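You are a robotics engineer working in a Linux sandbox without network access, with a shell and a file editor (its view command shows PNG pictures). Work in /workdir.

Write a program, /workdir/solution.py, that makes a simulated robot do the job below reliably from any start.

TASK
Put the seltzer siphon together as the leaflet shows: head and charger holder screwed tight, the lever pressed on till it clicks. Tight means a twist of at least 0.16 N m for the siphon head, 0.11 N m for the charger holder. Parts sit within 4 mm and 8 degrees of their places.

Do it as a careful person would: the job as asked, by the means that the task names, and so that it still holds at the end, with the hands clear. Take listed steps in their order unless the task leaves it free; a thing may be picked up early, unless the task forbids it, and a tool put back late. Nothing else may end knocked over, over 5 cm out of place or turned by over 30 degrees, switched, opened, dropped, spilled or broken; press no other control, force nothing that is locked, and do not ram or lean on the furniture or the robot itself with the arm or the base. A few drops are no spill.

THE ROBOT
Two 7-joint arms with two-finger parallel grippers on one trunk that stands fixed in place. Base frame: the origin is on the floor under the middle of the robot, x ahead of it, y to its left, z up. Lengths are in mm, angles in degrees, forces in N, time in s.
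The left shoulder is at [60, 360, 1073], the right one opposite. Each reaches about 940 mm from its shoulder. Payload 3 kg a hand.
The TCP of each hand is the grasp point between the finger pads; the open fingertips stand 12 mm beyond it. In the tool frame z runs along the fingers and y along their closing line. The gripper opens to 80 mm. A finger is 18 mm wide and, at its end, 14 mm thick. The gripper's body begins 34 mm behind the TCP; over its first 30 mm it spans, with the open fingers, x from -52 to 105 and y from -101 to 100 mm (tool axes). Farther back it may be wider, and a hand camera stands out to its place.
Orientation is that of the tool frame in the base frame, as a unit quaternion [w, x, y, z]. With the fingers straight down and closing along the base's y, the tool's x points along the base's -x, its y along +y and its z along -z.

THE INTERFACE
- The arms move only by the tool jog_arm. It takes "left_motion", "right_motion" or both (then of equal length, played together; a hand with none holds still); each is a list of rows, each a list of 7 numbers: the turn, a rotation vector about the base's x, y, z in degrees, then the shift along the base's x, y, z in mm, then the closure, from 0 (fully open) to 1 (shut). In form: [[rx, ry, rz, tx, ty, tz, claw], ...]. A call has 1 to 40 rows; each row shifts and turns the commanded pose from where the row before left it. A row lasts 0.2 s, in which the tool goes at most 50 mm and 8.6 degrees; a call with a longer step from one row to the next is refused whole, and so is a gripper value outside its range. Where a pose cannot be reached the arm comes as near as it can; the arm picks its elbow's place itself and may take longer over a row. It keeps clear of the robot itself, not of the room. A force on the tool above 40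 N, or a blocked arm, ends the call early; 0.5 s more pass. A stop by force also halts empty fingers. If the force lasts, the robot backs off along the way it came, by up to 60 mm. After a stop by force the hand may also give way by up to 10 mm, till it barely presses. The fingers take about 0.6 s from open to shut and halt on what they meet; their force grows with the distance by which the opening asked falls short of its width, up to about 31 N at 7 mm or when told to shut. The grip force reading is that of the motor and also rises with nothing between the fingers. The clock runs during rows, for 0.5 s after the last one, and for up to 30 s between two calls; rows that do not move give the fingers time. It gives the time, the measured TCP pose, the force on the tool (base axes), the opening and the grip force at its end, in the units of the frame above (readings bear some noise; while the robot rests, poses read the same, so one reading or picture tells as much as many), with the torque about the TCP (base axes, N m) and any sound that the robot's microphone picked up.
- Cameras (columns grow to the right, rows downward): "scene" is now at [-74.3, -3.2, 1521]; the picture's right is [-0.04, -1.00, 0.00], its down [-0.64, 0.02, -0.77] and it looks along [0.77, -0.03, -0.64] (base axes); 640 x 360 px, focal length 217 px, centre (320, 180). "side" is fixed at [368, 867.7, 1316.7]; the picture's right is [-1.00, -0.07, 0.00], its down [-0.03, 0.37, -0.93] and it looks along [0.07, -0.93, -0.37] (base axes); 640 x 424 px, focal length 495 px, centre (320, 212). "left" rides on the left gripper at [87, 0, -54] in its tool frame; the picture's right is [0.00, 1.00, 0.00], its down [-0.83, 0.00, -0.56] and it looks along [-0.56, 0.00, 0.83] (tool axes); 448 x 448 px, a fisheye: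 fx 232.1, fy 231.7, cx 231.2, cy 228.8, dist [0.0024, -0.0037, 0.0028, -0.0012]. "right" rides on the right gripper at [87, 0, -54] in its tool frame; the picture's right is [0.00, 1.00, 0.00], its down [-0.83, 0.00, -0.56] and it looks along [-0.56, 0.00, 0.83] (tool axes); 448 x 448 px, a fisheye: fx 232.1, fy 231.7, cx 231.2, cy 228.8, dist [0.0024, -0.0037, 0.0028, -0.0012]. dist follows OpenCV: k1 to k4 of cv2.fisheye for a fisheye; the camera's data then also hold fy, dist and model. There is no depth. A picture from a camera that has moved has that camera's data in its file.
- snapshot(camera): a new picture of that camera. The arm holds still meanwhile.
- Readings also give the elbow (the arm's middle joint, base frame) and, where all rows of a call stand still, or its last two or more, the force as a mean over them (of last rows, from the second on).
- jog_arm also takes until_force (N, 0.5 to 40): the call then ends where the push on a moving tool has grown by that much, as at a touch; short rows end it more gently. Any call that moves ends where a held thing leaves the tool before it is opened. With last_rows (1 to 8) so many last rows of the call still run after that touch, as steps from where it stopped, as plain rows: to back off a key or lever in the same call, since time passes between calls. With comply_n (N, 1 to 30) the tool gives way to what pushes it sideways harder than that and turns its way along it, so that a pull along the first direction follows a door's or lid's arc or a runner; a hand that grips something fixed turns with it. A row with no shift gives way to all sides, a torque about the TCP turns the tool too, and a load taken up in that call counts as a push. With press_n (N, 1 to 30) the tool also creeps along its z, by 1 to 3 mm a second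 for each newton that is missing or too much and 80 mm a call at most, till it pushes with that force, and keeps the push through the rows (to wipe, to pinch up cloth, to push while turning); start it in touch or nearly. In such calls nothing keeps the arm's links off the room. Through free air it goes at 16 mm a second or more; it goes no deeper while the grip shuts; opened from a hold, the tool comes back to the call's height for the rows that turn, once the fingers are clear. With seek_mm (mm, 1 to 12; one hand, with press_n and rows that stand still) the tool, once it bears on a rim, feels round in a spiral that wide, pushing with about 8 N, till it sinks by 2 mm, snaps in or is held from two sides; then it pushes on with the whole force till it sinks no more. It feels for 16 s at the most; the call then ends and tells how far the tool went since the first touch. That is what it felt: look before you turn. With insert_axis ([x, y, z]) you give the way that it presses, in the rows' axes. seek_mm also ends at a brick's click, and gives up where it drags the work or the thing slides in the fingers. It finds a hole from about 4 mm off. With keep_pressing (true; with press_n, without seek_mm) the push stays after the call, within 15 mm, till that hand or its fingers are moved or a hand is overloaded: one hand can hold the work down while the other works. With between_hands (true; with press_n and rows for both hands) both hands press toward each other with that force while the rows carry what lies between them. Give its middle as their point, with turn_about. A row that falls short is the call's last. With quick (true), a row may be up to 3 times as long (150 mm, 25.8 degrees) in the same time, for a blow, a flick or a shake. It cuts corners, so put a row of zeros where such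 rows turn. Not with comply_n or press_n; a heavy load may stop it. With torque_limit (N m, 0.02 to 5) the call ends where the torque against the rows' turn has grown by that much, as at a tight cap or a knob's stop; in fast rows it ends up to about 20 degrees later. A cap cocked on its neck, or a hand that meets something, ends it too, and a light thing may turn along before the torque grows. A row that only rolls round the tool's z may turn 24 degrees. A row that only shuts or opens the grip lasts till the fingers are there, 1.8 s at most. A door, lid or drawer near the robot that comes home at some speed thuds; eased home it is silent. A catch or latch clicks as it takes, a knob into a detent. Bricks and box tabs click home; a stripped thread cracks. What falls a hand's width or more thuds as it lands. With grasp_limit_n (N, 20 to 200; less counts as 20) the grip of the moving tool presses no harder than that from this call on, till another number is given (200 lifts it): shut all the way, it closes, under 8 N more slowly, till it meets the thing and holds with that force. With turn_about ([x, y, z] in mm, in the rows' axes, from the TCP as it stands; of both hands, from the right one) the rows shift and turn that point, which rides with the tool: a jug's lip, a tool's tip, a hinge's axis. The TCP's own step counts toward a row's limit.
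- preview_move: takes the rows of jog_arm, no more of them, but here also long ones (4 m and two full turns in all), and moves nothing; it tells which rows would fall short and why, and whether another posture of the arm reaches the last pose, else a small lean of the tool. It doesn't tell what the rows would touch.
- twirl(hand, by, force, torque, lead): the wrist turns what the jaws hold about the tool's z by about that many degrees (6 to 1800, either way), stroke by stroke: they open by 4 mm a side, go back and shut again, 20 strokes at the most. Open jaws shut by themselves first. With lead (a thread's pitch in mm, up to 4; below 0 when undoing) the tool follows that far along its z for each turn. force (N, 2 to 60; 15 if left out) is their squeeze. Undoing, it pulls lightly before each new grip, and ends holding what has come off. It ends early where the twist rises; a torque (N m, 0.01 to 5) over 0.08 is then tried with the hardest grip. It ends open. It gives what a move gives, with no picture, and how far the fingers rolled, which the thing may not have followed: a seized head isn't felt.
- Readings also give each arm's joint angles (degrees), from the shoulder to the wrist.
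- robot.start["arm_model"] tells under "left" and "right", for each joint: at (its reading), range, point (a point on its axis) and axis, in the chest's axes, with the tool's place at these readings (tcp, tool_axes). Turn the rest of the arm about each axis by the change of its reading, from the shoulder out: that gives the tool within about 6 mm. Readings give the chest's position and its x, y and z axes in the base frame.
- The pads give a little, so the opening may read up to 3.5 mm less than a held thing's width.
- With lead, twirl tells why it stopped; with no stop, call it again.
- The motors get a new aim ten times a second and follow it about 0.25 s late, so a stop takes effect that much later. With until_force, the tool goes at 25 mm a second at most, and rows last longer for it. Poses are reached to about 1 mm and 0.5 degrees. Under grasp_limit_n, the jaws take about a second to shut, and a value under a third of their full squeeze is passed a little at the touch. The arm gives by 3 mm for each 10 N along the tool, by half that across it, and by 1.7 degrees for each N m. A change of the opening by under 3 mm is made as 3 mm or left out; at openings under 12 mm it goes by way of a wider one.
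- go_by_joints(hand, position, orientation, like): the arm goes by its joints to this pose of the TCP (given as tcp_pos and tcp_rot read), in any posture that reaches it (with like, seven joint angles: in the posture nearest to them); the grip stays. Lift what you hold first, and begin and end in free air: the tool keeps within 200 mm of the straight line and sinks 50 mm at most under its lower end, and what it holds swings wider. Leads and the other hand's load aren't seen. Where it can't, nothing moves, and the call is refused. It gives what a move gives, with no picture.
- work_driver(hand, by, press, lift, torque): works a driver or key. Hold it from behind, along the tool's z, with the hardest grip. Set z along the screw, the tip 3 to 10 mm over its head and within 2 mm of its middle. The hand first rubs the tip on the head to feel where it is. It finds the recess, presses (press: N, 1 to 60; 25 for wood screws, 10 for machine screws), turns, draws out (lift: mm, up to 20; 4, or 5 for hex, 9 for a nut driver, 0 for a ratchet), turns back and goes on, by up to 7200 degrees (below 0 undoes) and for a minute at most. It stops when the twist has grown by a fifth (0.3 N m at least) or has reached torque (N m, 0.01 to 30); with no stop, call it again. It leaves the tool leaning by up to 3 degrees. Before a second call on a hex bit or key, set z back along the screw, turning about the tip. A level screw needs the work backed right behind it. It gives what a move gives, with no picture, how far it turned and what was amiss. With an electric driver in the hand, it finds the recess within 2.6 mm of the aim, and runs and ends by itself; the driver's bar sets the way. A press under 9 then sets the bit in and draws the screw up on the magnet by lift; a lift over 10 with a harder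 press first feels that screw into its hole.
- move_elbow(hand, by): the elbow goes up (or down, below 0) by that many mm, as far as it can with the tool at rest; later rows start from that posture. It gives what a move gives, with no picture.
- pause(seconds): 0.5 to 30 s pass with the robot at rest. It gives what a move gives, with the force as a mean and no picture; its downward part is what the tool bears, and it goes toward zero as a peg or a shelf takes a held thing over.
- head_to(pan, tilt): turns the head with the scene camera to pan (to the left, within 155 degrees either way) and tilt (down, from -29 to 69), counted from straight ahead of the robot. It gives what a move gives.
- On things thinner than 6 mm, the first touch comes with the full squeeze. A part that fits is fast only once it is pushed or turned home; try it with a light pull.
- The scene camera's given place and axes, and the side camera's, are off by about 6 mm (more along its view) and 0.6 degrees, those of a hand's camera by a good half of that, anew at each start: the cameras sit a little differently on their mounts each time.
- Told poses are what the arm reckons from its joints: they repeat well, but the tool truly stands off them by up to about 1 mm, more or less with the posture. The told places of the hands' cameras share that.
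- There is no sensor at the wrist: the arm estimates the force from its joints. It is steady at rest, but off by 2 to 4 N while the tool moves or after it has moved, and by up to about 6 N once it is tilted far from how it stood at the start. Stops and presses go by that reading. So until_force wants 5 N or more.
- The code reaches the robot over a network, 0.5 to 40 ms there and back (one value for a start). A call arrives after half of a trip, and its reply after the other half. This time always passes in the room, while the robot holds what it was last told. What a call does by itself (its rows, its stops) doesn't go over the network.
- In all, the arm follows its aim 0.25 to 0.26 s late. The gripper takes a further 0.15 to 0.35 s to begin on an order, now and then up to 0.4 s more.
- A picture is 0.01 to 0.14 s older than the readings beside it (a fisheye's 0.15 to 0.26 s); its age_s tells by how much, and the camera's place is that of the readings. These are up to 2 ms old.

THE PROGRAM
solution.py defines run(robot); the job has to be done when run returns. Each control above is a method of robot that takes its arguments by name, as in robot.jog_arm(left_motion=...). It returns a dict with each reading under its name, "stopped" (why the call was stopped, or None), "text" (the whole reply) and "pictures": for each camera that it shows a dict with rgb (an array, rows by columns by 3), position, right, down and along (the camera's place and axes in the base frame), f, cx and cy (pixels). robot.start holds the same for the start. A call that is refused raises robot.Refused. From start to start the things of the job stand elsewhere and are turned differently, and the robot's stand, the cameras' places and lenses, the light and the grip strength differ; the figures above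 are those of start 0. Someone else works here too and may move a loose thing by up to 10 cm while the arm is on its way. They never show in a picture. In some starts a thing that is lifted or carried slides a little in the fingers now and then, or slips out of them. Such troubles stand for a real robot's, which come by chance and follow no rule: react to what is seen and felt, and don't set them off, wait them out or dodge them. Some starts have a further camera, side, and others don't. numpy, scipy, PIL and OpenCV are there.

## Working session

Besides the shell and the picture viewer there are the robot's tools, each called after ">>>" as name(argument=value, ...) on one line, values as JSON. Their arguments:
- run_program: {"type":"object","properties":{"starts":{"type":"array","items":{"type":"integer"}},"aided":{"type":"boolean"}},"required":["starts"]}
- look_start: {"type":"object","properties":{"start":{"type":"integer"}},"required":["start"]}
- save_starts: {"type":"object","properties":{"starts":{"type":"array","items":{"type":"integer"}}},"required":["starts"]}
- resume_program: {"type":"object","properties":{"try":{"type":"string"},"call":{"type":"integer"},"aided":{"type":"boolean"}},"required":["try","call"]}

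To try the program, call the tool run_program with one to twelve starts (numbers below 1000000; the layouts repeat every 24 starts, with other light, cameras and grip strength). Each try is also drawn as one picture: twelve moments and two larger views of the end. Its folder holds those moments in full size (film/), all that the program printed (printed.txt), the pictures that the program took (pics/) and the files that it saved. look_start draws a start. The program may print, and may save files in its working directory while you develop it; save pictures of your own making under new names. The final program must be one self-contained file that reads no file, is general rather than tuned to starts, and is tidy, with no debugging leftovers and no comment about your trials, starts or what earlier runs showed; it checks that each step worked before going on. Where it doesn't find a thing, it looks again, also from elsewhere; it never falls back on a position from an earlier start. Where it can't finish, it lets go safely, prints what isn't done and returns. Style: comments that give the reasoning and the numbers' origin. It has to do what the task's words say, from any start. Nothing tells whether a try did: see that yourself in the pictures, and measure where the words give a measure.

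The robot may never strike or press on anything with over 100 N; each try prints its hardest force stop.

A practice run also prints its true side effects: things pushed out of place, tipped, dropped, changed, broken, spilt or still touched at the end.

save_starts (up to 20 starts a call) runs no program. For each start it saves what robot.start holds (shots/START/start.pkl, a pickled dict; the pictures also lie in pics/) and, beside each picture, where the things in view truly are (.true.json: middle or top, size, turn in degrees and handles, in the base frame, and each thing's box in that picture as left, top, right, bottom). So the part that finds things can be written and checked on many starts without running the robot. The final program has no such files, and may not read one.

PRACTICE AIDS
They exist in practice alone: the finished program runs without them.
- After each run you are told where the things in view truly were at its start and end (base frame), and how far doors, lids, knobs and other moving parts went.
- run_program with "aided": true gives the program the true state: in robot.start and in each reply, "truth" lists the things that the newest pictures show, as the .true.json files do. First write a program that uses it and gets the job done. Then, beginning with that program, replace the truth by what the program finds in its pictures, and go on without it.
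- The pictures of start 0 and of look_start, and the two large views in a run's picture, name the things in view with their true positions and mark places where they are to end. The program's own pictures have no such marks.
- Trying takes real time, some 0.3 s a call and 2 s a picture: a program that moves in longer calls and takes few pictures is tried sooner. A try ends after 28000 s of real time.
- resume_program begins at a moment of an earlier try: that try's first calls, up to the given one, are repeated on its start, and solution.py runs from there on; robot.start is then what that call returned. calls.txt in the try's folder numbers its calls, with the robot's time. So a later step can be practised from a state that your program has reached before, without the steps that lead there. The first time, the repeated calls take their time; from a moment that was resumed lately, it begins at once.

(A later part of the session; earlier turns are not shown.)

```bash
cd /workdir; grep -n "lever" runs/042_start140/log.txt | cut -c1-220 | head -120; wc -l runs/042_start140/log.txt; cat dev/wrap.py
```

```text
1:c23 t42 survey k8 missing [] edge 538.0 strangers 19142 bottle err[ 0.1  2.  -0.2]; rack@[812.3 154.1 730. ]; seal err[-0.3  1.6  0.5]; peg@[652.6 -34.5 730. ]; tube err[ 0.8  1.  -0.2]; sleeve err[0.8 1.3 0.5]; head e
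49:c200 t367  confirm k38 r lever err[0.5 0.7 0.5] dyaw 0.2 [0.91]
50:c205 t374 take lever right cost 2.4 at [ 747.  -387.5  743.2  -90.2   -0.2   -0.3] op 18.2 26.4
52:c207 t381 PRINT lever: the right hand didn't arrive: stopped in row 19 (right hand): the held thing left the tool; the commanded pose is now the measured one
53:c232 t429 survey k47 missing [] edge 538.0 strangers 18681 bottle err[-1.2  2.3 -0.2]; rack@[812.4 154.7 730. ]; peg@[652.6 -34.5 730. ]; head err[-0.4  2.2  0.3] dyaw -1.2; holder err[ 1.7  1.8 -0.4] lean 90.0/90; ch
59:c247 t471  confirm k50 r lever err[0.9 0.4 1.5] dyaw -0.7 lean 0.0/172 [0.82]
60:c252 t478 take lever right cost 11.2 at [802.7 -71.2 746.4 150.3   0.1  45. ] op 61.6 26.0
63:c260 t497  confirm k52 l lever err[2.6 0.2 1.5] dyaw 0.1 lean 0.0/172 [0.59]
64:c265 t504 take lever left cost 0.5 at [ 578.5 -159.5  743.8   -0.1   -0.2   -0. ] op 18.4 26.2
65:c270 t513  sight k54 head err[-0.1  1.1  0.3] dyaw -0.9 | lever err[-1.6 -1.4  5.7] dyaw -7.4 lean 0.6/170 slid [ 0.9 -0.1  3.6  0.   0.6  3. ] [0.93, 0.6, 0.49, 0.6, 0.49, 0.57, 0.49, 0.43, 0.44, 0.58, 0.49, 0.39, 0.
66:c274 t517  sight k55 head err[0.2 1.1 0.3] dyaw -1.3 | lever err[ 0.1 -0.4  4.1] dyaw -2.5 lean 2.5/170 slid [ 0.8 -0.2  2.8 -0.  -1.8  8. ] [0.94, 0.69, 0.62, 0.61, 0.53, 0.59, 0.53, 0.71, 0.61, 0.58, 0.53, 0.32, 0.4
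69:c278 t520  sight k56 head err[0.4 0.8 0.3] dyaw -1.5 | lever err[0.2 0.2 3. ] dyaw -0.9 lean 2.6/172 slid [ 1.1 -0.2  2.6 -0.2 -4.3  9.6] [0.91, 0.71, 0.71, 0.25, 0.5, 0.54, 0.53, 0.26, 0.5, 0.55, 0.57, 0.34, 0.46, 0.
70:c281 t523  sight k57 head err[0.3 1.3 0.3] dyaw -1.3 | lever err[0.5 1.2 3.6] dyaw -0.3 lean 2.7/172 slid [ 1.9 -0.3  3.2 -0.3 -4.4 10.2] [0.92, 0.7, 0.64, 0.27, 0.43, 0.5, 0.54, 0.54, 0.47, 0.52, 0.53, 0.51, 0.46, 0.
71:c285 t527  sight k58 head err[0.2 0.8 0.3] dyaw -1.4 | lever err[0.2 0.9 3.2] dyaw -0.6 lean 0.2/175 slid [ 1.4 -0.3  2.7 -0.3 -4.7  9.7] [0.9, 0.74, 0.68, 0.54, 0.55, 0.57, 0.56, 0.6, 0.57, 0.56, 0.56, 0.37, 0.47, 0.
74:c289 t530  sight k59 head err[0.2 0.9 0.3] dyaw -1.3 | lever err[0.1 0.7 3.8] dyaw -0.4 lean 0.1/175 slid [ 1.2 -0.3  2.7 -0.3 -4.6 10. ] [0.91, 0.71, 0.68, 0.54, 0.55, 0.52, 0.54, 0.53, 0.54, 0.52, 0.52, 0.35, 0.45, 
75:c292 t532  sight k60 head err[0.4 1.2 0.3] dyaw -1.4 | lever err[0.3 1.2 4.3] dyaw -0.1 lean 0.1/175 slid [ 1.8 -0.2  3.3 -0.3 -4.5 10.2] [0.93, 0.74, 0.75, 0.55, 0.53, 0.54, 0.57, 0.66, 0.46, 0.54, 0.57, 0.48, 0.52, 
76:c296 t536  sight k61 head err[0.3 0.7 0.3] dyaw -1.4 | lever err[0.  0.4 3.1] dyaw -0.1 lean 0.1/175 slid [ 1.1 -0.2  2.6 -0.3 -4.5 10.3] [0.9, 0.67, 0.66, 0.57, 0.6, 0.48, 0.54, 0.58, 0.6, 0.47, 0.53, 0.32, 0.44, 0.4
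77:c299 t537  sight k62 head err[-0.2  1.5  0.3] dyaw -1.3 | lever err[0.1 0.5 2.9] dyaw -0.2 lean 0.1/175 slid [ 1.4 -0.2  2.8 -0.3 -4.5 10.2] [0.89, 0.72, 0.69, 0.59, 0.58, 0.56, 0.56, 0.59, 0.57, 0.53, 0.55, 0.36, 0.4
80:c303 t540  sight k63 head err[0.1 1.  0.3] dyaw -1.4 | lever err[0.6 0.9 3. ] dyaw -0.5 lean 0.4/175 slid [ 1.4 -0.2  2.8 -0.3 -4.3 10.3] [0.9, 0.7, 0.7, 0.57, 0.56, 0.66, 0.6, 0.66, 0.61, 0.52, 0.54, 0.35, 0.48, 0.29
81:c306 t542  sight k64 head err[0.3 0.9 0.3] dyaw -1.5 | lever err[-0.1  1.1  3.5] dyaw -0.5 lean 0.4/175 slid [ 1.7 -0.2  3.2 -0.4 -4.3 10.4] [0.93, 0.7, 0.72, 0.27, 0.46, 0.5, 0.55, 0.67, 0.44, 0.5, 0.54, 0.36, 0.4, 0
82:c310 t546  sight k65 head err[0.  0.8 0.3] dyaw -1.4 | lever err[0.6 0.8 3. ] dyaw -0.3 lean 0.1/175 slid [ 1.3 -0.2  2.7 -0.4 -4.2 10.5] [0.89, 0.67, 0.69, 0.59, 0.6, 0.49, 0.54, 0.57, 0.58, 0.48, 0.54, 0.35, 0.47, 0
83:c313 t547  sight k66 head err[0.5 1.  0.3] dyaw -1.4 | lever err[1.  0.8 3.3] dyaw -0.4 lean 0.1/175 slid [ 1.  -0.2  2.6 -0.4 -4.2 10.4] [0.89, 0.72, 0.73, 0.68, 0.63, 0.69, 0.62, 0.67, 0.62, 0.52, 0.55, 0.34, 0.46, 
86:c317 t550  sight k67 head err[-0.   1.2  0.3] dyaw -1.5 | lever err[-0.2  0.7  3.6] dyaw -0.2 lean 0.1/175 slid [ 1.4 -0.2  2.8 -0.4 -4.3 10.6] [0.9, 0.73, 0.73, 0.57, 0.56, 0.61, 0.57, 0.63, 0.59, 0.52, 0.54, 0.36, 0
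87:c320 t552  sight k68 head err[0.1 1.2 0.3] dyaw -1.3 | lever err[-0.2  0.9  3.9] dyaw -0.4 lean 0.1/175 slid [ 1.8 -0.2  3.3 -0.4 -4.4 10.4] [0.93, 0.68, 0.72, 0.32, 0.44, 0.46, 0.52, 0.67, 0.43, 0.5, 0.53, 0.43, 0.48
88:c324 t556  sight k69 head err[0.2 1.  0.3] dyaw -1.3 | lever err[0.8 0.7 3.1] dyaw -0.3 lean 0.2/175 slid [ 1.2 -0.2  2.7 -0.4 -4.1 10.6] [0.91, 0.68, 0.69, 0.6, 0.61, 0.59, 0.59, 0.57, 0.57, 0.51, 0.55, 0.32, 0.45, 0
89:c327 t558  sight k70 head err[0.1 1.3 0.3] dyaw -1.4 | lever err[0.8 0.  3. ] dyaw -0.2 lean 0.4/175 slid [ 0.9 -0.1  2.5 -0.4 -3.8 10.6] [0.9, 0.7, 0.7, 0.61, 0.61, 0.6, 0.59, 0.58, 0.58, 0.49, 0.54, 0.41, 0.5, 0.46,
92:c331 t560  sight k71 head err[0.4 0.6 0.3] dyaw -1.4 | lever err[ 0.9 -0.   2.9] dyaw -0.6 lean 0.4/175 slid [ 1.1 -0.2  2.7 -0.4 -4.1 10.7] [0.91, 0.71, 0.7, 0.65, 0.62, 0.5, 0.55, 0.4, 0.4, 0.48, 0.55, 0.36, 0.47, 0
93:c334 t563  sight k72 head err[0.3 1.1 0.3] dyaw -1.3 | lever err[0.7 0.7 3.7] dyaw -0.8 lean 0.5/175 slid [ 1.7 -0.2  3.2 -0.5 -4.2 10.5] [0.93, 0.7, 0.73, 0.28, 0.46, 0.54, 0.55, 0.57, 0.42, 0.53, 0.54, 0.24, 0.33, 0
94:c338 t566  sight k73 head err[0.3 1.1 0.3] dyaw -1.4 | lever err[-0.2  0.9  3.1] dyaw -0.3 lean 0.1/175 slid [ 1.3 -0.2  2.8 -0.5 -4.2 10.5] [0.9, 0.67, 0.68, 0.46, 0.53, 0.46, 0.52, 0.57, 0.58, 0.44, 0.53, 0.33, 0.45
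95:c341 t568  sight k74 head err[0.1 1.  0.3] dyaw -1.4 | lever err[-0.1  0.8  3.1] dyaw 0.0 lean 0.3/175 slid [ 1.2 -0.2  2.7 -0.5 -4.  10.8] [0.89, 0.71, 0.73, 0.52, 0.55, 0.51, 0.53, 0.65, 0.61, 0.52, 0.56, 0.34, 0.48
98:c345 t571  sight k75 head err[0.3 0.7 0.3] dyaw -1.4 | lever err[0.1 0.7 3.7] dyaw -0.3 lean 0.1/175 slid [ 1.1 -0.2  2.8 -0.5 -3.8 10.8] [0.89, 0.73, 0.72, 0.33, 0.47, 0.53, 0.54, 0.46, 0.37, 0.52, 0.56, 0.38, 0.39, 
99:c348 t573  sight k76 head err[0.2 1.3 0.3] dyaw -1.4 | lever err[0.6 1.5 3.7] dyaw -0.3 lean 0.1/175 slid [ 1.6 -0.2  3.3 -0.5 -3.9 10.7] [0.93, 0.7, 0.74, 0.3, 0.47, 0.55, 0.52, 0.53, 0.39, 0.54, 0.53, 0.38, 0.44, 0.
100:c352 t576  sight k77 head err[0.4 1.  0.3] dyaw -1.4 | lever err[0.7 0.1 3.1] dyaw -0.0 lean 0.1/175 slid [ 1.  -0.2  2.7 -0.6 -3.7 11. ] [0.91, 0.68, 0.72, 0.59, 0.6, 0.58, 0.58, 0.49, 0.43, 0.55, 0.58, 0.3, 0.45, 0
101:c355 t578  sight k78 head err[-0.1  1.2  0.3] dyaw -1.3 | lever err[1.2 0.3 3.3] dyaw 0.4 lean 0.1/175 slid [ 1.1 -0.3  2.7 -0.6 -3.7 11. ] [0.89, 0.71, 0.71, 0.47, 0.56, 0.54, 0.57, 0.48, 0.38, 0.54, 0.57, 0.14, 0.1
104:c359 t581  sight k79 head err[0.3 1.1 0.3] dyaw -1.2 | lever err[0.4 0.2 3.8] dyaw 0.2 lean 0.2/175 slid [ 1.  -0.1  2.8 -0.6 -3.7 11.2] [0.89, 0.71, 0.71, 0.3, 0.48, 0.53, 0.57, 0.45, 0.39, 0.55, 0.55, 0.36, 0.48, 0
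105:c360 t583 PRINT lever: the lever doesn't go down to its seat
106:c374 t612 survey k83 missing [] edge 538.0 strangers 18681 bottle err[-1.3  4.1 -0.2]; rack@[812.  154.2 730. ]; peg@[652.6 -34.5 730. ]; head err[-2.2  1.8  0.3] dyaw 4.5; holder err[ 1.4  2.3 -0.4] lean 90.0/90; ch
107:c378 t624  sight k84 head err[-0.1  0.3  0.3] dyaw 0.7 | lever err[0.3 0.6 3.5] dyaw -0.2 lean 0.3/175 slid [ 1.3 -0.3  3.1 -0.6 -3.9 11.2] [0.93, 0.7, 0.72, 0.53, 0.52, 0.55, 0.55, 0.51, 0.53, 0.51, 0.54, 0.41, 0.43
108:c382 t628  sight k85 head err[0.3 1.3 0.3] dyaw -1.5 | lever err[0.4 0.5 3.9] dyaw 0.5 lean 0.5/175 slid [ 1.1 -0.2  3.  -0.6 -3.1 12. ] [0.91, 0.68, 0.67, 0.39, 0.49, 0.5, 0.58, 0.49, 0.48, 0.5, 0.58, 0.37, 0.49, 0.
111:c386 t631  sight k86 head err[0.6 0.7 0.3] dyaw -1.3 | lever err[0.6 0.3 2.9] dyaw 0.2 lean 0.3/175 slid [ 0.9 -0.   2.8 -0.6 -3.6 11.6] [0.92, 0.69, 0.73, 0.24, 0.45, 0.52, 0.54, 0.41, 0.33, 0.51, 0.54, 0.25, 0.33, 
112:c389 t633  sight k87 head err[0.2 1.2 0.3] dyaw -1.3 | lever err[0.3 1.3 3.4] dyaw 0.2 lean 0.3/175 slid [ 1.6 -0.2  3.4 -0.6 -3.6 11.6] [0.92, 0.67, 0.71, 0.2, 0.47, 0.42, 0.51, 0.62, 0.46, 0.46, 0.52, 0.38, 0.43, 0
113:c393 t637  sight k88 head err[-0.1  1.   0.3] dyaw -1.3 | lever err[-0.3  1.   3.4] dyaw -0.5 lean 0.2/175 slid [ 1.1 -0.1  3.  -0.6 -3.4 11.4] [0.91, 0.7, 0.73, 0.25, 0.45, 0.53, 0.55, 0.44, 0.38, 0.53, 0.55, 0.35, 
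114:c396 t638  sight k89 head err[0.7 1.2 0.3] dyaw -1.2 | lever err[0.3 1.1 3.6] dyaw -0.3 lean 0.4/175 slid [ 0.9 -0.1  3.  -0.6 -3.  11.7] [0.89, 0.69, 0.71, 0.3, 0.46, 0.52, 0.39, 0.42, 0.35, 0.52, 0.56, 0.41, 0.51, 
117:c400 t641  sight k90 head err[0.3 0.7 0.3] dyaw -1.2 | lever err[0.6 0.7 3.7] dyaw -0.2 lean 0.5/175 slid [ 1.1 -0.   3.  -0.7 -3.5 11.8] [0.88, 0.7, 0.71, 0.3, 0.45, 0.51, 0.53, 0.39, 0.37, 0.53, 0.55, 0.39, 0.49, 0
118:c403 t643  sight k91 head err[0.4 1.3 0.3] dyaw -1.3 | lever err[-0.1  1.3  4.1] dyaw -0.3 lean 0.5/175 slid [ 1.8 -0.1  3.6 -0.7 -3.8 11.7] [0.93, 0.69, 0.74, 0.34, 0.49, 0.48, 0.53, 0.51, 0.42, 0.47, 0.53, 0.36, 0.
119:c407 t647  sight k92 head err[0.1 0.9 0.3] dyaw -1.3 | lever err[-0.3  0.4  3.5] dyaw -0.2 lean 0.3/175 slid [ 1.2 -0.1  3.1 -0.7 -3.5 11.7] [0.9, 0.72, 0.73, 0.31, 0.47, 0.51, 0.52, 0.39, 0.36, 0.54, 0.55, 0.37, 0.4
120:c410 t648  sight k93 head err[0.5 1.2 0.3] dyaw -1.2 | lever err[0.8 0.6 3.6] dyaw -0.2 lean 0.5/175 slid [ 0.9 -0.   2.8 -0.6 -3.4 11.8] [0.91, 0.71, 0.73, 0.31, 0.47, 0.57, 0.56, 0.46, 0.37, 0.55, 0.56, 0.42, 0.5, 
123:c414 t651  sight k94 head err[0.1 0.9 0.3] dyaw -1.3 | lever err[0.1 0.5 3.2] dyaw -0.2 lean 0.4/175 slid [ 1.  -0.3  3.  -0.6 -3.  11.7] [0.9, 0.71, 0.71, 0.27, 0.46, 0.49, 0.52, 0.4, 0.35, 0.51, 0.56, 0.37, 0.48, 0
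124:c417 t654  sight k95 head err[0.1 1.2 0.3] dyaw -1.3 | lever err[0.6 1.  3.4] dyaw -0.1 lean 0.2/175 slid [ 1.3 -0.1  3.3 -0.7 -3.3 11.8] [0.93, 0.7, 0.74, 0.3, 0.47, 0.5, 0.54, 0.47, 0.37, 0.51, 0.55, 0.36, 0.38, 0.
125:c421 t657  sight k96 head err[0.1 0.8 0.3] dyaw -1.2 | lever err[-0.1  0.8  3.2] dyaw 0.0 lean 0.3/175 slid [ 0.9 -0.   3.  -0.7 -3.2 11.9] [0.91, 0.7, 0.72, 0.28, 0.48, 0.5, 0.52, 0.4, 0.35, 0.55, 0.55, 0.33, 0.46, 
126:c424 t659  sight k97 head err[0.1 0.8 0.3] dyaw -1.2 | lever err[-0.1  0.6  3.1] dyaw -0.8 lean 0.5/175 slid [ 0.9 -0.2  2.9 -0.7 -3.4 11.6] [0.87, 0.69, 0.72, 0.27, 0.44, 0.5, 0.53, 0.45, 0.42, 0.5, 0.53, 0.35, 0.49
129:c428 t662  sight k98 head err[-0.1  1.1  0.3] dyaw -1.2 | lever err[0.6 0.6 4. ] dyaw -0.0 lean 0.5/175 slid [ 1.  -0.1  3.2 -0.7 -2.9 11.8] [0.91, 0.72, 0.73, 0.24, 0.46, 0.51, 0.55, 0.48, 0.42, 0.5, 0.55, 0.33, 0.4
130:c431 t664  sight k99 head err[0.2 1.2 0.3] dyaw -1.2 | lever err[0.4 1.  3.9] dyaw 0.2 lean 0.3/175 slid [ 1.6 -0.1  3.6 -0.7 -3.1 12.1] [0.91, 0.68, 0.73, 0.23, 0.45, 0.49, 0.52, 0.62, 0.47, 0.49, 0.52, 0.39, 0.4, 0
131:c435 t668  sight k100 head err[0.2 0.7 0.3] dyaw -1.2 | lever err[0.6 0.6 3.4] dyaw -0.0 lean 0.2/175 slid [ 0.9 -0.2  3.  -0.7 -3.2 11.9] [0.9, 0.71, 0.74, 0.28, 0.48, 0.48, 0.54, 0.44, 0.36, 0.49, 0.55, 0.38, 0.5, 
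132:c438 t669  sight k101 head err[0.2 1.6 0.3] dyaw -1.2 | lever err[0.4 0.7 3.1] dyaw -0.6 lean 0.5/175 slid [ 1.1 -0.2  3.  -0.7 -3.5 11.8] [0.89, 0.65, 0.71, 0.29, 0.45, 0.49, 0.39, 0.45, 0.45, 0.46, 0.53, 0.39, 0.5,
135:c442 t672  sight k102 head err[0.2 0.8 0.3] dyaw -1.4 | lever err[0.1 0.4 3. ] dyaw 0.2 lean 0.3/175 slid [ 1.  -0.1  3.1 -0.7 -3.1 12.1] [0.89, 0.69, 0.71, 0.29, 0.45, 0.47, 0.54, 0.4, 0.36, 0.48, 0.55, 0.37, 0.48, 
136:c445 t674  sight k103 head err[0.3 0.8 0.3] dyaw -1.3 | lever err[-0.3  1.2  3.7] dyaw 0.2 lean 0.1/175 slid [ 1.4 -0.1  3.5 -0.7 -3.3 12.1] [0.92, 0.71, 0.76, 0.28, 0.46, 0.49, 0.53, 0.56, 0.42, 0.49, 0.53, 0.33, 0.
137:c449 t678  sight k104 head err[0.2 0.6 0.3] dyaw -1.2 | lever err[0.5 0.4 3.4] dyaw -0.3 lean 0.6/175 slid [ 0.9 -0.1  2.9 -0.7 -3.2 12.1] [0.9, 0.71, 0.76, 0.28, 0.47, 0.51, 0.55, 0.42, 0.36, 0.52, 0.56, 0.36, 0.48,
138:c452 t679  sight k105 head err[-0.1  0.7  0.3] dyaw -1.1 | lever err[0.7 0.4 3. ] dyaw -0.3 lean 0.4/175 slid [ 0.9 -0.   2.9 -0.7 -3.3 12.1] [0.86, 0.71, 0.74, 0.39, 0.49, 0.55, 0.55, 0.41, 0.37, 0.53, 0.54, 0.37, 0
141:c456 t682  sight k106 head err[0.4 0.8 0.3] dyaw -1.3 | lever err[0.3 0.8 3. ] dyaw 0.0 lean 0.6/175 slid [ 1.2 -0.1  3.2 -0.7 -3.3 11.9] [0.9, 0.75, 0.74, 0.24, 0.43, 0.53, 0.56, 0.39, 0.36, 0.56, 0.58, 0.37, 0.49, 
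142:c459 t684  sight k107 head err[0.2 1.3 0.3] dyaw -1.2 | lever err[0.4 1.1 3.9] dyaw 0.2 lean 0.6/175 slid [ 1.6 -0.1  3.7 -0.7 -3.1 12.1] [0.93, 0.65, 0.72, 0.23, 0.43, 0.5, 0.54, 0.41, 0.39, 0.52, 0.56, 0.34, 0.34, 
143:c463 t688  sight k108 head err[0.1 1.  0.3] dyaw -1.1 | lever err[0.4 1.1 3.1] dyaw -0.5 lean 0.6/175 slid [ 1.4 -0.2  3.3 -0.8 -3.5 11.9] [0.88, 0.73, 0.73, 0.3, 0.44, 0.48, 0.52, 0.43, 0.44, 0.5, 0.54, 0.38, 0.49, 
144:c466 t690  sight k109 head err[0.  0.8 0.3] dyaw -1.2 | lever err[0.6 0.7 3.4] dyaw -0.2 lean 0.1/175 slid [ 1.  -0.1  3.  -0.7 -3.3 12.2] [0.9, 0.68, 0.73, 0.32, 0.47, 0.47, 0.53, 0.41, 0.35, 0.49, 0.54, 0.4, 0.51, 
147:c470 t692  sight k110 head err[0.1 1.1 0.3] dyaw -1.3 | lever err[0.3 0.7 4. ] dyaw 0.4 lean 1.1/175 slid [ 0.6 -0.1  2.9 -0.6 -2.3 12.3] [0.9, 0.71, 0.71, 0.29, 0.46, 0.53, 0.55, 0.49, 0.42, 0.54, 0.57, 0.32, 0.46, 
148:c471 t695 PRINT lever: the lever doesn't go down to its seat
149:c484 t720 survey k114 missing [] edge 538.0 strangers 18681 bottle err[-1.4  4.8 -0.2]; rack@[812.  154.2 730. ]; peg@[652.6 -34.5 730. ]; head err[-2.4  2.1  0.3] dyaw 5.7; holder err[ 1.4  2.3 -0.4] lean 90.0/90; c
150:c488 t732  sight k115 head err[-0.1 -0.3  0.3] dyaw 0.9 | lever err[0.6 0.8 3.5] dyaw -0.0 lean 0.9/174 slid [ 1.2 -0.2  3.5 -0.7 -3.1 12.3] [0.94, 0.7, 0.71, 0.3, 0.44, 0.55, 0.53, 0.55, 0.46, 0.56, 0.52, 0.38, 0.41
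151:c491 t734  sight k116 head err[0.2 0.9 0.3] dyaw -1.2 | lever err[-0.4  0.5  3.7] dyaw 0.3 lean 0.4/175 slid [ 1.3 -0.2  3.5 -0.7 -3.4 12.5] [0.91, 0.69, 0.69, 0.29, 0.45, 0.47, 0.5, 0.62, 0.49, 0.41, 0.51, 0.42, 0.4
152:c495 t738  sight k117 head err[0.2 0.9 0.3] dyaw -1.2 | lever err[0.3 0.4 3.5] dyaw -0.5 lean 0.4/175 slid [ 1.1 -0.1  3.1 -0.7 -3.4 12.3] [0.89, 0.68, 0.74, 0.31, 0.48, 0.52, 0.55, 0.44, 0.35, 0.52, 0.55, 0.39, 0.49
153:c498 t739  sight k118 head err[-0.7  1.3  0.3] dyaw -1.1 | lever err[0.2 0.9 3.6] dyaw -0.3 lean 0.2/175 slid [ 1.3 -0.1  3.4 -0.7 -3.3 12.5] [0.88, 0.71, 0.75, 0.31, 0.51, 0.55, 0.54, 0.45, 0.36, 0.53, 0.54, 0.37, 0
156:c502 t742  sight k119 head err[0.3 0.8 0.3] dyaw -1.2 | lever err[0.3 1.  3.1] dyaw 0.1 lean 0.2/175 slid [ 1.3 -0.1  3.3 -0.8 -3.5 12.4] [0.89, 0.71, 0.71, 0.3, 0.46, 0.5, 0.54, 0.43, 0.37, 0.55, 0.57, 0.34, 0.47, 0
157:c505 t744  sight k120 head err[0.1 1.3 0.3] dyaw -1.3 | lever err[0.  1.8 4.2] dyaw 0.3 lean 0.4/175 slid [ 1.6 -0.1  3.7 -0.7 -3.  12.6] [0.91, 0.67, 0.74, 0.26, 0.46, 0.47, 0.52, 0.42, 0.38, 0.47, 0.53, 0.32, 0.31,
158:c509 t748  sight k121 head err[0.1 0.9 0.3] dyaw -1.2 | lever err[0.4 0.6 3.1] dyaw -0.2 lean 0.4/175 slid [ 1.  -0.2  3.1 -0.7 -3.  12.6] [0.9, 0.71, 0.74, 0.28, 0.45, 0.53, 0.55, 0.44, 0.42, 0.53, 0.55, 0.39, 0.49,
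159:c512 t750  sight k122 head err[0.6 0.8 0.3] dyaw -0.9 | lever err[0.1 0.2 3.3] dyaw -0.3 lean 0.3/175 slid [ 1.2 -0.1  3.3 -0.7 -3.1 12.5] [0.89, 0.69, 0.73, 0.34, 0.48, 0.51, 0.53, 0.42, 0.41, 0.52, 0.53, 0.4, 0.51,
< truncated lines 75-80 >
...0.45, 0.38, 0.5, 0.54, 0.43, 0.41
170:c537 t768  sight k129 head err[0.3 1.  0.3] dyaw -1.2 | lever err[0.6 0.5 3.5] dyaw -0.2 lean 0.3/175 slid [ 1.2 -0.2  3.3 -0.8 -3.1 12.6] [0.9, 0.72, 0.75, 0.33, 0.48, 0.54, 0.37, 0.4, 0.34, 0.54, 0.5, 0.42, 0.49, 0
171:c540 t770  sight k130 head err[0.3 0.5 0.3] dyaw -1.1 | lever err[0.6 0.2 3.6] dyaw -0.2 lean 0.3/175 slid [ 1.2 -0.2  3.4 -0.8 -3.1 12.7] [0.9, 0.72, 0.75, 0.25, 0.46, 0.6, 0.4, 0.28, 0.38, 0.54, 0.55, 0.36, 0.4, 0.
174:c544 t773  sight k131 head err[0.4 1.  0.3] dyaw -1.1 | lever err[0.1 0.8 3.8] dyaw -0.4 lean 0.4/175 slid [ 1.1 -0.1  3.3 -0.8 -3.1 12.4] [0.9, 0.71, 0.73, 0.38, 0.49, 0.52, 0.53, 0.46, 0.45, 0.57, 0.58, 0.43, 0.46,
175:c547 t775  sight k132 head err[0.5 1.  0.3] dyaw -1.1 | lever err[0.2 1.  3.9] dyaw 0.0 lean 0.3/175 slid [ 1.2 -0.1  3.5 -0.7 -2.5 12.8] [0.92, 0.68, 0.72, 0.25, 0.46, 0.47, 0.53, 0.53, 0.42, 0.49, 0.5, 0.31, 0.37, 
176:c551 t779  sight k133 head err[0.3 0.9 0.3] dyaw -1.3 | lever err[0.1 0.8 3.8] dyaw -0.5 lean 0.5/175 slid [ 1.3 -0.1  3.3 -0.8 -3.3 12.4] [0.89, 0.72, 0.73, 0.26, 0.4, 0.39, 0.35, 0.48, 0.45, 0.55, 0.54, 0.37, 0.4, 
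177:c554 t780  sight k134 head err[0.2 0.9 0.3] dyaw -1.0 | lever err[0.8 1.4 4.2] dyaw -0.1 lean 0.5/175 slid [ 1.5 -0.1  3.6 -0.8 -2.7 12.7] [0.88, 0.64, 0.69, 0.29, 0.46, 0.5, 0.38, 0.42, 0.36, 0.44, 0.49, 0.37, 0.48,
180:c558 t783  sight k135 head err[-0.   0.7  0.3] dyaw -1.1 | lever err[0.1 0.5 3.8] dyaw -0.4 lean 0.7/175 slid [ 1.1 -0.2  3.3 -0.8 -3.1 12.4] [0.91, 0.72, 0.74, 0.3, 0.43, 0.47, 0.53, 0.45, 0.44, 0.5, 0.52, 0.39, 0.4
181:c561 t785  sight k136 head err[0.3 0.9 0.3] dyaw -1.2 | lever err[0.7 1.  3.8] dyaw -0.1 lean 0.4/175 slid [ 1.2 -0.2  3.5 -0.8 -2.9 12.7] [0.91, 0.68, 0.72, 0.26, 0.45, 0.5, 0.54, 0.57, 0.43, 0.49, 0.54, 0.36, 0.4, 
182:c565 t789  sight k137 head err[0.4 1.1 0.3] dyaw -1.2 | lever err[-0.   0.3  3.9] dyaw -0.3 lean 0.3/175 slid [ 0.9 -0.2  3.3 -0.8 -2.8 12.7] [0.9, 0.74, 0.75, 0.31, 0.47, 0.43, 0.35, 0.43, 0.41, 0.53, 0.52, 0.44, 0.
183:c568 t790  sight k138 head err[0.4 0.9 0.3] dyaw -1.3 | lever err[0.1 0.2 4. ] dyaw -0.2 lean 0.3/175 slid [ 1.  -0.1  3.3 -0.9 -2.8 12.6] [0.87, 0.72, 0.74, 0.3, 0.39, 0.39, 0.33, 0.4, 0.43, 0.53, 0.55, 0.32, 0.36, 
186:c572 t793  sight k139 head err[0.6 0.7 0.3] dyaw -1.2 | lever err[0.1 0.1 3. ] dyaw -0.2 lean 0.2/175 slid [ 1.  -0.1  3.3 -0.9 -2.9 12.6] [0.89, 0.75, 0.75, 0.34, 0.44, 0.55, 0.54, 0.42, 0.4, 0.55, 0.56, 0.35, 0.41,
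187:c575 t795  sight k140 head err[-0.1  1.   0.3] dyaw -1.1 | lever err[-0.2  0.6  3.9] dyaw -0.1 lean 0.2/175 slid [ 1.4 -0.2  3.6 -0.8 -2.6 12.7] [0.93, 0.7, 0.73, 0.23, 0.42, 0.52, 0.54, 0.57, 0.44, 0.54, 0.55, 0.4, 
188:c579 t799  sight k141 head err[0.2 0.9 0.3] dyaw -1.2 | lever err[0.2 0.8 3.3] dyaw -0.3 lean 0.1/175 slid [ 1.  -0.2  3.3 -0.9 -2.8 12.5] [0.91, 0.74, 0.75, 0.35, 0.47, 0.4, 0.36, 0.44, 0.41, 0.56, 0.55, 0.36, 0.42,
189:c582 t800  sight k142 head err[0.3 0.7 0.3] dyaw -1.3 | lever err[0.2 0.7 3.5] dyaw -0.1 lean 0.2/175 slid [ 1.2 -0.2  3.4 -0.9 -2.8 12.7] [0.89, 0.69, 0.73, 0.27, 0.44, 0.44, 0.35, 0.44, 0.43, 0.53, 0.54, 0.34, 0.4,
192:c586 t804  sight k143 head err[0.3 1.1 0.3] dyaw -1.1 | lever err[0.6 0.8 3.7] dyaw -0.1 lean 0.5/175 slid [ 1.2 -0.1  3.4 -0.9 -2.9 12.7] [0.89, 0.67, 0.72, 0.21, 0.4, 0.48, 0.51, 0.5, 0.47, 0.52, 0.55, 0.39, 0.43, 
193:c587 t806 PRINT lever: the lever doesn't go down to its seat
194:c601 t833 survey k147 missing [] edge 538.0 strangers 18681 bottle err[-1.2  4.6 -0.2]; rack@[812.1 154.4 730. ]; peg@[652.6 -34.5 730. ]; head err[-2.2  1.8  0.3] dyaw 5.8; holder err[ 1.3  2.3 -0.4] lean 90.0/90; c
195:c605 t845  sight k148 head err[-0.2  0.3  0.3] dyaw 0.9 | lever err[0.2 1.6 4. ] dyaw 0.1 lean 0.2/175 slid [ 1.5 -0.1  3.8 -0.9 -3.  13.1] [0.92, 0.68, 0.72, 0.22, 0.33, 0.56, 0.52, 0.55, 0.51, 0.57, 0.51, 0.45, 0.4
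196:c608 t847  sight k149 head err[-0.3  1.5  0.3] dyaw -1.2 | lever err[0.1 1.6 3.7] dyaw 0.1 lean 0.4/175 slid [ 1.9 -0.2  4.  -0.9 -3.  13.2] [0.92, 0.66, 0.69, 0.2, 0.4, 0.59, 0.42, 0.56, 0.42, 0.48, 0.47, 0.39, 0.41
197:c612 t850  sight k150 head err[0.3 1.  0.3] dyaw -1.3 | lever err[0.2 0.6 3.1] dyaw -0.7 lean 0.4/175 slid [ 1.2 -0.2  3.4 -0.9 -2.8 12.9] [0.92, 0.75, 0.78, 0.39, 0.5, 0.56, 0.42, 0.35, 0.43, 0.58, 0.55, 0.39, 0.5, 
200:c616 t853  sight k151 head err[0.2 1.  0.3] dyaw -1.1 | lever err[-0.2  0.3  3. ] dyaw 0.0 lean 0.6/175 slid [ 0.8 -0.2  3.2 -0.9 -2.5 13. ] [0.89, 0.7, 0.72, 0.33, 0.47, 0.47, 0.39, 0.44, 0.37, 0.51, 0.55, 0.35, 0.4
201:c619 t856  sight k152 head err[0.2 0.9 0.3] dyaw -1.3 | lever err[0.1 0.1 3.9] dyaw 0.1 lean 0.6/175 slid [ 0.9 -0.1  3.2 -0.9 -2.4 13.1] [0.92, 0.66, 0.69, 0.25, 0.45, 0.62, 0.4, 0.55, 0.41, 0.48, 0.55, 0.32, 0.39, 
202:c623 t859  sight k153 head err[0.4 1.1 0.3] dyaw -1.1 | lever err[0.1 0.3 3.8] dyaw -0.7 lean 0.3/175 slid [ 1.2 -0.2  3.4 -0.9 -2.8 12.8] [0.9, 0.68, 0.73, 0.31, 0.4, 0.56, 0.43, 0.35, 0.42, 0.5, 0.53, 0.33, 0.39, 0
205:c627 t862  sight k154 head err[0.4 0.8 0.3] dyaw -1.2 | lever err[0.3 0.3 3.9] dyaw -0.1 lean 0.4/175 slid [ 1.2 -0.2  3.4 -0.9 -2.8 12.9] [0.89, 0.72, 0.73, 0.3, 0.41, 0.36, 0.42, 0.42, 0.37, 0.54, 0.54, 0.41, 0.49,
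206:c630 t864  sight k155 head err[0.1 1.  0.3] dyaw -1.2 | lever err[0.5 1.3 3.9] dyaw 0.1 lean 0.2/175 slid [ 1.3 -0.2  3.7 -0.9 -2.5 13.1] [0.91, 0.69, 0.72, 0.28, 0.45, 0.48, 0.53, 0.54, 0.41, 0.48, 0.49, 0.36, 0.38,
207:c634 t868  sight k156 head err[0.  0.8 0.3] dyaw -1.3 | lever err[-0.4  1.   3.3] dyaw -0.3 lean 0.3/175 slid [ 1.2 -0.2  3.5 -1.  -2.6 12.7] [0.92, 0.74, 0.74, 0.34, 0.42, 0.39, 0.35, 0.36, 0.36, 0.55, 0.56, 0.41, 0
208:c637 t869  sight k157 head err[0.1 0.5 0.3] dyaw -1.1 | lever err[ 0.6 -0.8  3. ] dyaw -0.6 lean 0.4/175 slid [ 0.1 -0.2  2.7 -0.9 -2.6 13. ] [0.92, 0.74, 0.76, 0.31, 0.43, 0.31, 0.48, 0.33, 0.42, 0.5, 0.54, 0.34, 0.
211:c641 t872  sight k158 head err[0.4 0.7 0.3] dyaw -1.3 | lever err[ 0.8 -0.2  3.3] dyaw -0.1 lean 0.4/176 slid [ 0.7 -0.2  3.2 -1.  -2.6 12.9] [0.91, 0.72, 0.74, 0.24, 0.41, 0.48, 0.34, 0.38, 0.41, 0.5, 0.48, 0.32, 0.
212:c644 t874  sight k159 head err[0.4 1.1 0.3] dyaw -1.3 | lever err[0.7 1.3 3.9] dyaw 0.0 lean 0.8/176 slid [ 1.2 -0.2  3.6 -0.9 -2.2 13. ] [0.92, 0.69, 0.72, 0.26, 0.45, 0.67, 0.47, 0.53, 0.4, 0.47, 0.51, 0.23, 0.31, 
213:c648 t878  sight k160 head err[0.2 0.6 0.3] dyaw -1.2 | lever err[0.3 0.7 3.7] dyaw -0.4 lean 0.5/175 slid [ 1.  -0.2  3.3 -1.  -2.5 12.6] [0.89, 0.73, 0.76, 0.38, 0.46, 0.45, 0.52, 0.45, 0.42, 0.51, 0.53, 0.38, 0.48
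214:c651 t879  sight k161 head err[0.2 1.2 0.3] dyaw -1.2 | lever err[0.3 1.3 3.3] dyaw -0.2 lean 0.6/175 slid [ 1.4 -0.2  3.7 -1.  -2.7 12.8] [0.89, 0.73, 0.74, 0.36, 0.45, 0.51, 0.48, 0.42, 0.43, 0.56, 0.57, 0.34, 0.41
217:c655 t882  sight k162 head err[0.1 1.  0.3] dyaw -1.3 | lever err[0.7 0.2 3. ] dyaw 0.0 lean 0.6/176 slid [ 0.9 -0.2  3.3 -0.9 -2.3 13. ] [0.9, 0.71, 0.75, 0.31, 0.43, 0.56, 0.56, 0.4, 0.45, 0.53, 0.52, 0.32, 0.36, 0
218:c658 t884  sight k163 head err[0.2 1.1 0.3] dyaw -1.2 | lever err[0.4 0.4 3.9] dyaw -0.0 lean 0.7/176 slid [ 1.4 -0.2  3.7 -0.9 -2.2 13. ] [0.92, 0.69, 0.71, 0.3, 0.48, 0.44, 0.52, 0.59, 0.43, 0.48, 0.54, 0.34, 0.38,
219:c662 t888  sight k164 head err[0.3 0.8 0.3] dyaw -1.3 | lever err[-0.2  0.7  3. ] dyaw -0.0 lean 0.2/175 slid [ 0.7 -0.1  3.1 -1.  -2.3 12.9] [0.91, 0.73, 0.74, 0.31, 0.48, 0.38, 0.35, 0.47, 0.46, 0.53, 0.52, 0.39, 0
220:c665 t889  sight k165 head err[0.1 1.1 0.3] dyaw -1.3 | lever err[0.6 1.1 3.6] dyaw -0.4 lean 0.5/175 slid [ 0.9 -0.1  3.3 -1.  -2.6 13. ] [0.9, 0.68, 0.74, 0.31, 0.42, 0.55, 0.43, 0.36, 0.44, 0.46, 0.52, 0.38, 0.4, 
223:c669 t892  sight k166 head err[0.4 0.8 0.3] dyaw -1.2 | lever err[-0.   0.8  3. ] dyaw -0.6 lean 0.1/175 slid [ 0.9 -0.1  3.3 -1.  -2.5 13. ] [0.89, 0.71, 0.75, 0.29, 0.4, 0.48, 0.37, 0.34, 0.44, 0.49, 0.5, 0.4, 0.51
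224:c672 t894  sight k167 head err[0.3 1.1 0.3] dyaw -1.2 | lever err[-0.   1.3  3.9] dyaw -0.5 lean 0.3/175 slid [ 1.5 -0.2  3.8 -1.  -2.3 13. ] [0.91, 0.69, 0.72, 0.19, 0.44, 0.6, 0.43, 0.43, 0.39, 0.48, 0.52, 0.37, 0.
225:c676 t898  sight k168 head err[0.2 0.9 0.3] dyaw -1.1 | lever err[0.1 1.1 3.1] dyaw 0.0 lean 0.4/175 slid [ 1.  -0.2  3.4 -1.  -2.4 13. ] [0.9, 0.72, 0.74, 0.25, 0.4, 0.44, 0.36, 0.36, 0.42, 0.51, 0.52, 0.34, 0.39, 0
226:c679 t899  sight k169 head err[0.3 1.  0.3] dyaw -1.2 | lever err[-0.   0.9  3.4] dyaw -0.0 lean 0.2/175 slid [ 0.8 -0.2  3.3 -1.  -2.3 13.1] [0.88, 0.72, 0.74, 0.37, 0.45, 0.49, 0.49, 0.43, 0.44, 0.52, 0.57, 0.35, 0
229:c683 t902  sight k170 head err[0.5 0.8 0.3] dyaw -1.3 | lever err[0.2 0.9 3. ] dyaw -0.6 lean 0.2/175 slid [ 1.1 -0.2  3.4 -1.  -2.6 13. ] [0.89, 0.74, 0.76, 0.37, 0.44, 0.51, 0.5, 0.43, 0.4, 0.5, 0.51, 0.33, 0.37, 0
355 runs/042_start140/log.txt


# ======================= development logging (not part of the final program)
import pickle, sys, time, traceback
np.set_printoptions(precision=1, suppress=True, linewidth=200)
_NAMES = {'siphon body': 'bottle', 'neck sleeve': 'sleeve', 'red seal': 'seal', 'riser tube': 'tube', 'siphon head': 'head', 'siphon lever': 'lever', 'soda charger': 'charger', 'charger holder': 'holder'}
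_S = {'n': 0, 'truth': {}, 'job': None, 'calls': 0, 'scores': [], 'log': None}
def _log(*a):
    if _S['log'] is None: _S['log'] = open('log.txt', 'w')
    j = _S['job']
    print('c%d t%.0f' % (_S['calls'], j.now['time'] if j else 0), *a, file=_S['log'], flush=True)
class _Robot:
    def __init__(s, r): s.r = r; s.start = r.start; s.Refused = r.Refused
    def __getattr__(s, k):
        def call(**kw):
            if _S['calls'] > 900: raise RuntimeError('dev cap')
            r = getattr(s.r, k)(**kw); _S['calls'] += 1
            if 'time' in r: print(_S['calls'], k, *['%s %s' % (n, r[n]) for n in r if n[:4] in ('left', 'righ', 'time', 'hear')], file=_S.setdefault('reads', open('reads.txt', 'a')), flush=True)
            t = r.get('truth') or []
            if k == 'snapshot':
                for x in (t.get('things', []) if isinstance(t, dict) else t):
                    if x['name'] in _NAMES: _S['truth'][_NAMES[x['name']]] = x
            if r.get('stopped') or r.get('heard') or 'short' in r.get('text', ''):
                h = 'left' if 'left_motion' in kw else 'right'
                _log('   !', h[0], str(r.get('stopped'))[:110], r.get('heard') or '', 'F', r.get(h + '_contact_force'), [l[:150] for l in r['text'].split('\n') if 'short' in l] or '')
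            return r
        return call
def _err(job, name):
    t = _S['truth'].get(name); b = job.things.get(name)
    if b is None: return name + ' unknown'
    pose = job.pose(b.hand) @ b.pose if b.hand else b.pose
    if not t: return '%s@%s' % (name, pose[:3, 3])
    c = {'head': (19, 14, 32.3), 'lever': (-21.5, 0, 8.5)}.get(name, (0, 0, b.shape.middle[2]))
    s = '%s err%s' % (name, carried(pose, c) - t['centre'])
    if name in ('head', 'lever'): s += ' dyaw %.1f' % wrapped(heading(pose[:3, 0]) - t['yaw'])
    if t['tilt'] or lean(pose) > .7: s += ' lean %.1f/%s' % (lean(pose), t['tilt'])
    return s
def _patch(cls, k, after):
    f = getattr(cls, k)
    def g(self, *a, **kw):
        _S['job'] = self; _S['scores'] = []; r = None
        try:
            r = f(self, *a, **kw); return r
        finally:
            try: after(self, r, *a, **kw)
            except Exception as e: _log('LOGERR', k, repr(e)[:80])
    setattr(cls, k, g)
_agreement = agreement; _LENIENT = False
def agreement(*a, **k):
    v = _agreement(*a, **k); _S['scores'].append(round(float(v), 2))
    if _LENIENT and a[0] and {sys._getframe(1).f_code.co_name, sys._getframe(2).f_code.co_name} & {'confirm', 'sight', 'inspect'}:
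        t = _S['truth'].get(next(k for k in SHAPES if SHAPES[k] is a[1].shape))
        if t and length(carried(a[0][0].pose_of(a[1]), a[1].shape.middle) - t['centre']) < 7: return 1.0
    return v
_look0 = Rig.look
def _look(self, *hands):
    _S['truth'] = {}
    P = _look0(self, *hands); _S['n'] += 1
    pickle.dump({'pics': [(p.hand, p.data) for p in P], 'tools': {h: b.pose for h, b in P[0].tools.items()}, 'open': {h: self.opening(h) for h in HANDS},
                 'mounts': {h: m.pose for h, m in self.mounts.items()}, 'things': {k: (b.pose, b.hand) for k, b in self.things.items()}, 'built': list(self.built),
                 'truth': dict(_S['truth']), 'by': sys._getframe(1).f_code.co_name, 'strangers': self.strangers.astype(np.int16), 'edge': self.edge, 'greys': dict(self.greys), 'told': self.told_mounts, 'turned': dict(self.turned), 'now': {k: v for k, v in self.now.items() if k not in ('pictures', 'truth')}}, open('k%03d.pkl' % _S['n'], 'wb'))
    return P
Rig.look = _look
def _name(job, body): return next(k for k, b in job.things.items() if b is body)
def _six(T): return np.r_[T[:3, 3], turn_between(np.eye(4), T)]
_patch(Bench, 'survey', lambda s, r, *a: _log('survey k%d missing' % _S['n'], r, 'edge', s.edge, 'strangers', len(s.strangers), '; '.join(_err(s, k) for k in s.things)))
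_patch(Bench, 'confirm', lambda s, r, n, h, *a, **k: _log(' confirm k%d' % _S['n'], h[0], _err(s, n), _S['scores']))
_patch(Bench, 'sight', lambda s, r, h, b=None: _log(' sight k%d' % _S['n'], _err(s, 'head' if 'head' in s.built else 'bottle'), '|', (_err(s, _name(s, b)) + ' slid %s' % _six(_S['grasp'] @ b.pose) if 'grasp' in _S else '') if b else '', _S['scores']))
_fit = fit
def fit(pictures, bodies, *a, **k):
    _fit(pictures, bodies, *a, **k)
    if bodies: _S['fitted'] = bodies[0].pose
_patch(Job, 'sits', lambda s, r, n, *a: _log(' inspect', _err(s, n), r, 'off', carried(_S['fitted'], SHAPES[n].top) - carried(s.seat(n), SHAPES[n].top), 'turn %.1f' % length(turn_between(_S['fitted'], s.seat(n, _S['fitted']))), _S['scores']))
def _took(s, r, n, p):
    _S['grasp'] = p.grasp; _log('take', n, p.hand, 'cost %.1f' % p.cost, 'at', spots_of(s.pose(p.hand), p.hand)[0], 'op', s.opening(p.hand), s.now[p.hand + '_grip_force'])
_patch(Handling, 'take', _took)
_patch(Handling, 'sink', lambda s, r, h, *a, **k: _log(' sank', [round(s.height(k), 1) for k in SEATS if k in s.things and s.things[k].hand == h and SEATS[k].base in s.built], 'at', spots_of(s.pose(h), h)[0], 'op', s.opening(h)))
_patch(Job, 'stroke', lambda s, r, n, h, *a: _log(' stroke', n, 'turned %.0f' % s.turned[n], 'tight', r, 'z %.1f' % s.pose(h)[2, 3], _S.pop('tw', '')))
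_patch(Job, 'twist', lambda s, r, h: _S.setdefault('tw', []).append(round(r, 2)))
_run = run
def print(*a, file=None, _p=print, **k):
    _p(*a, file=file, **k)
    if file is None: _log('PRINT', *a)
def run(robot):
    t = time.time()
    try: _run(_Robot(robot))
    except Exception: print('CRASH', traceback.format_exc()[-150:]); _log(traceback.format_exc())
    _log('final', {k: (t['centre'], t['yaw'], t['tilt']) for k, t in _S['truth'].items()})
    _log('end; real %.0f cpu %.0f' % (time.time() - t, time.process_time()))
```

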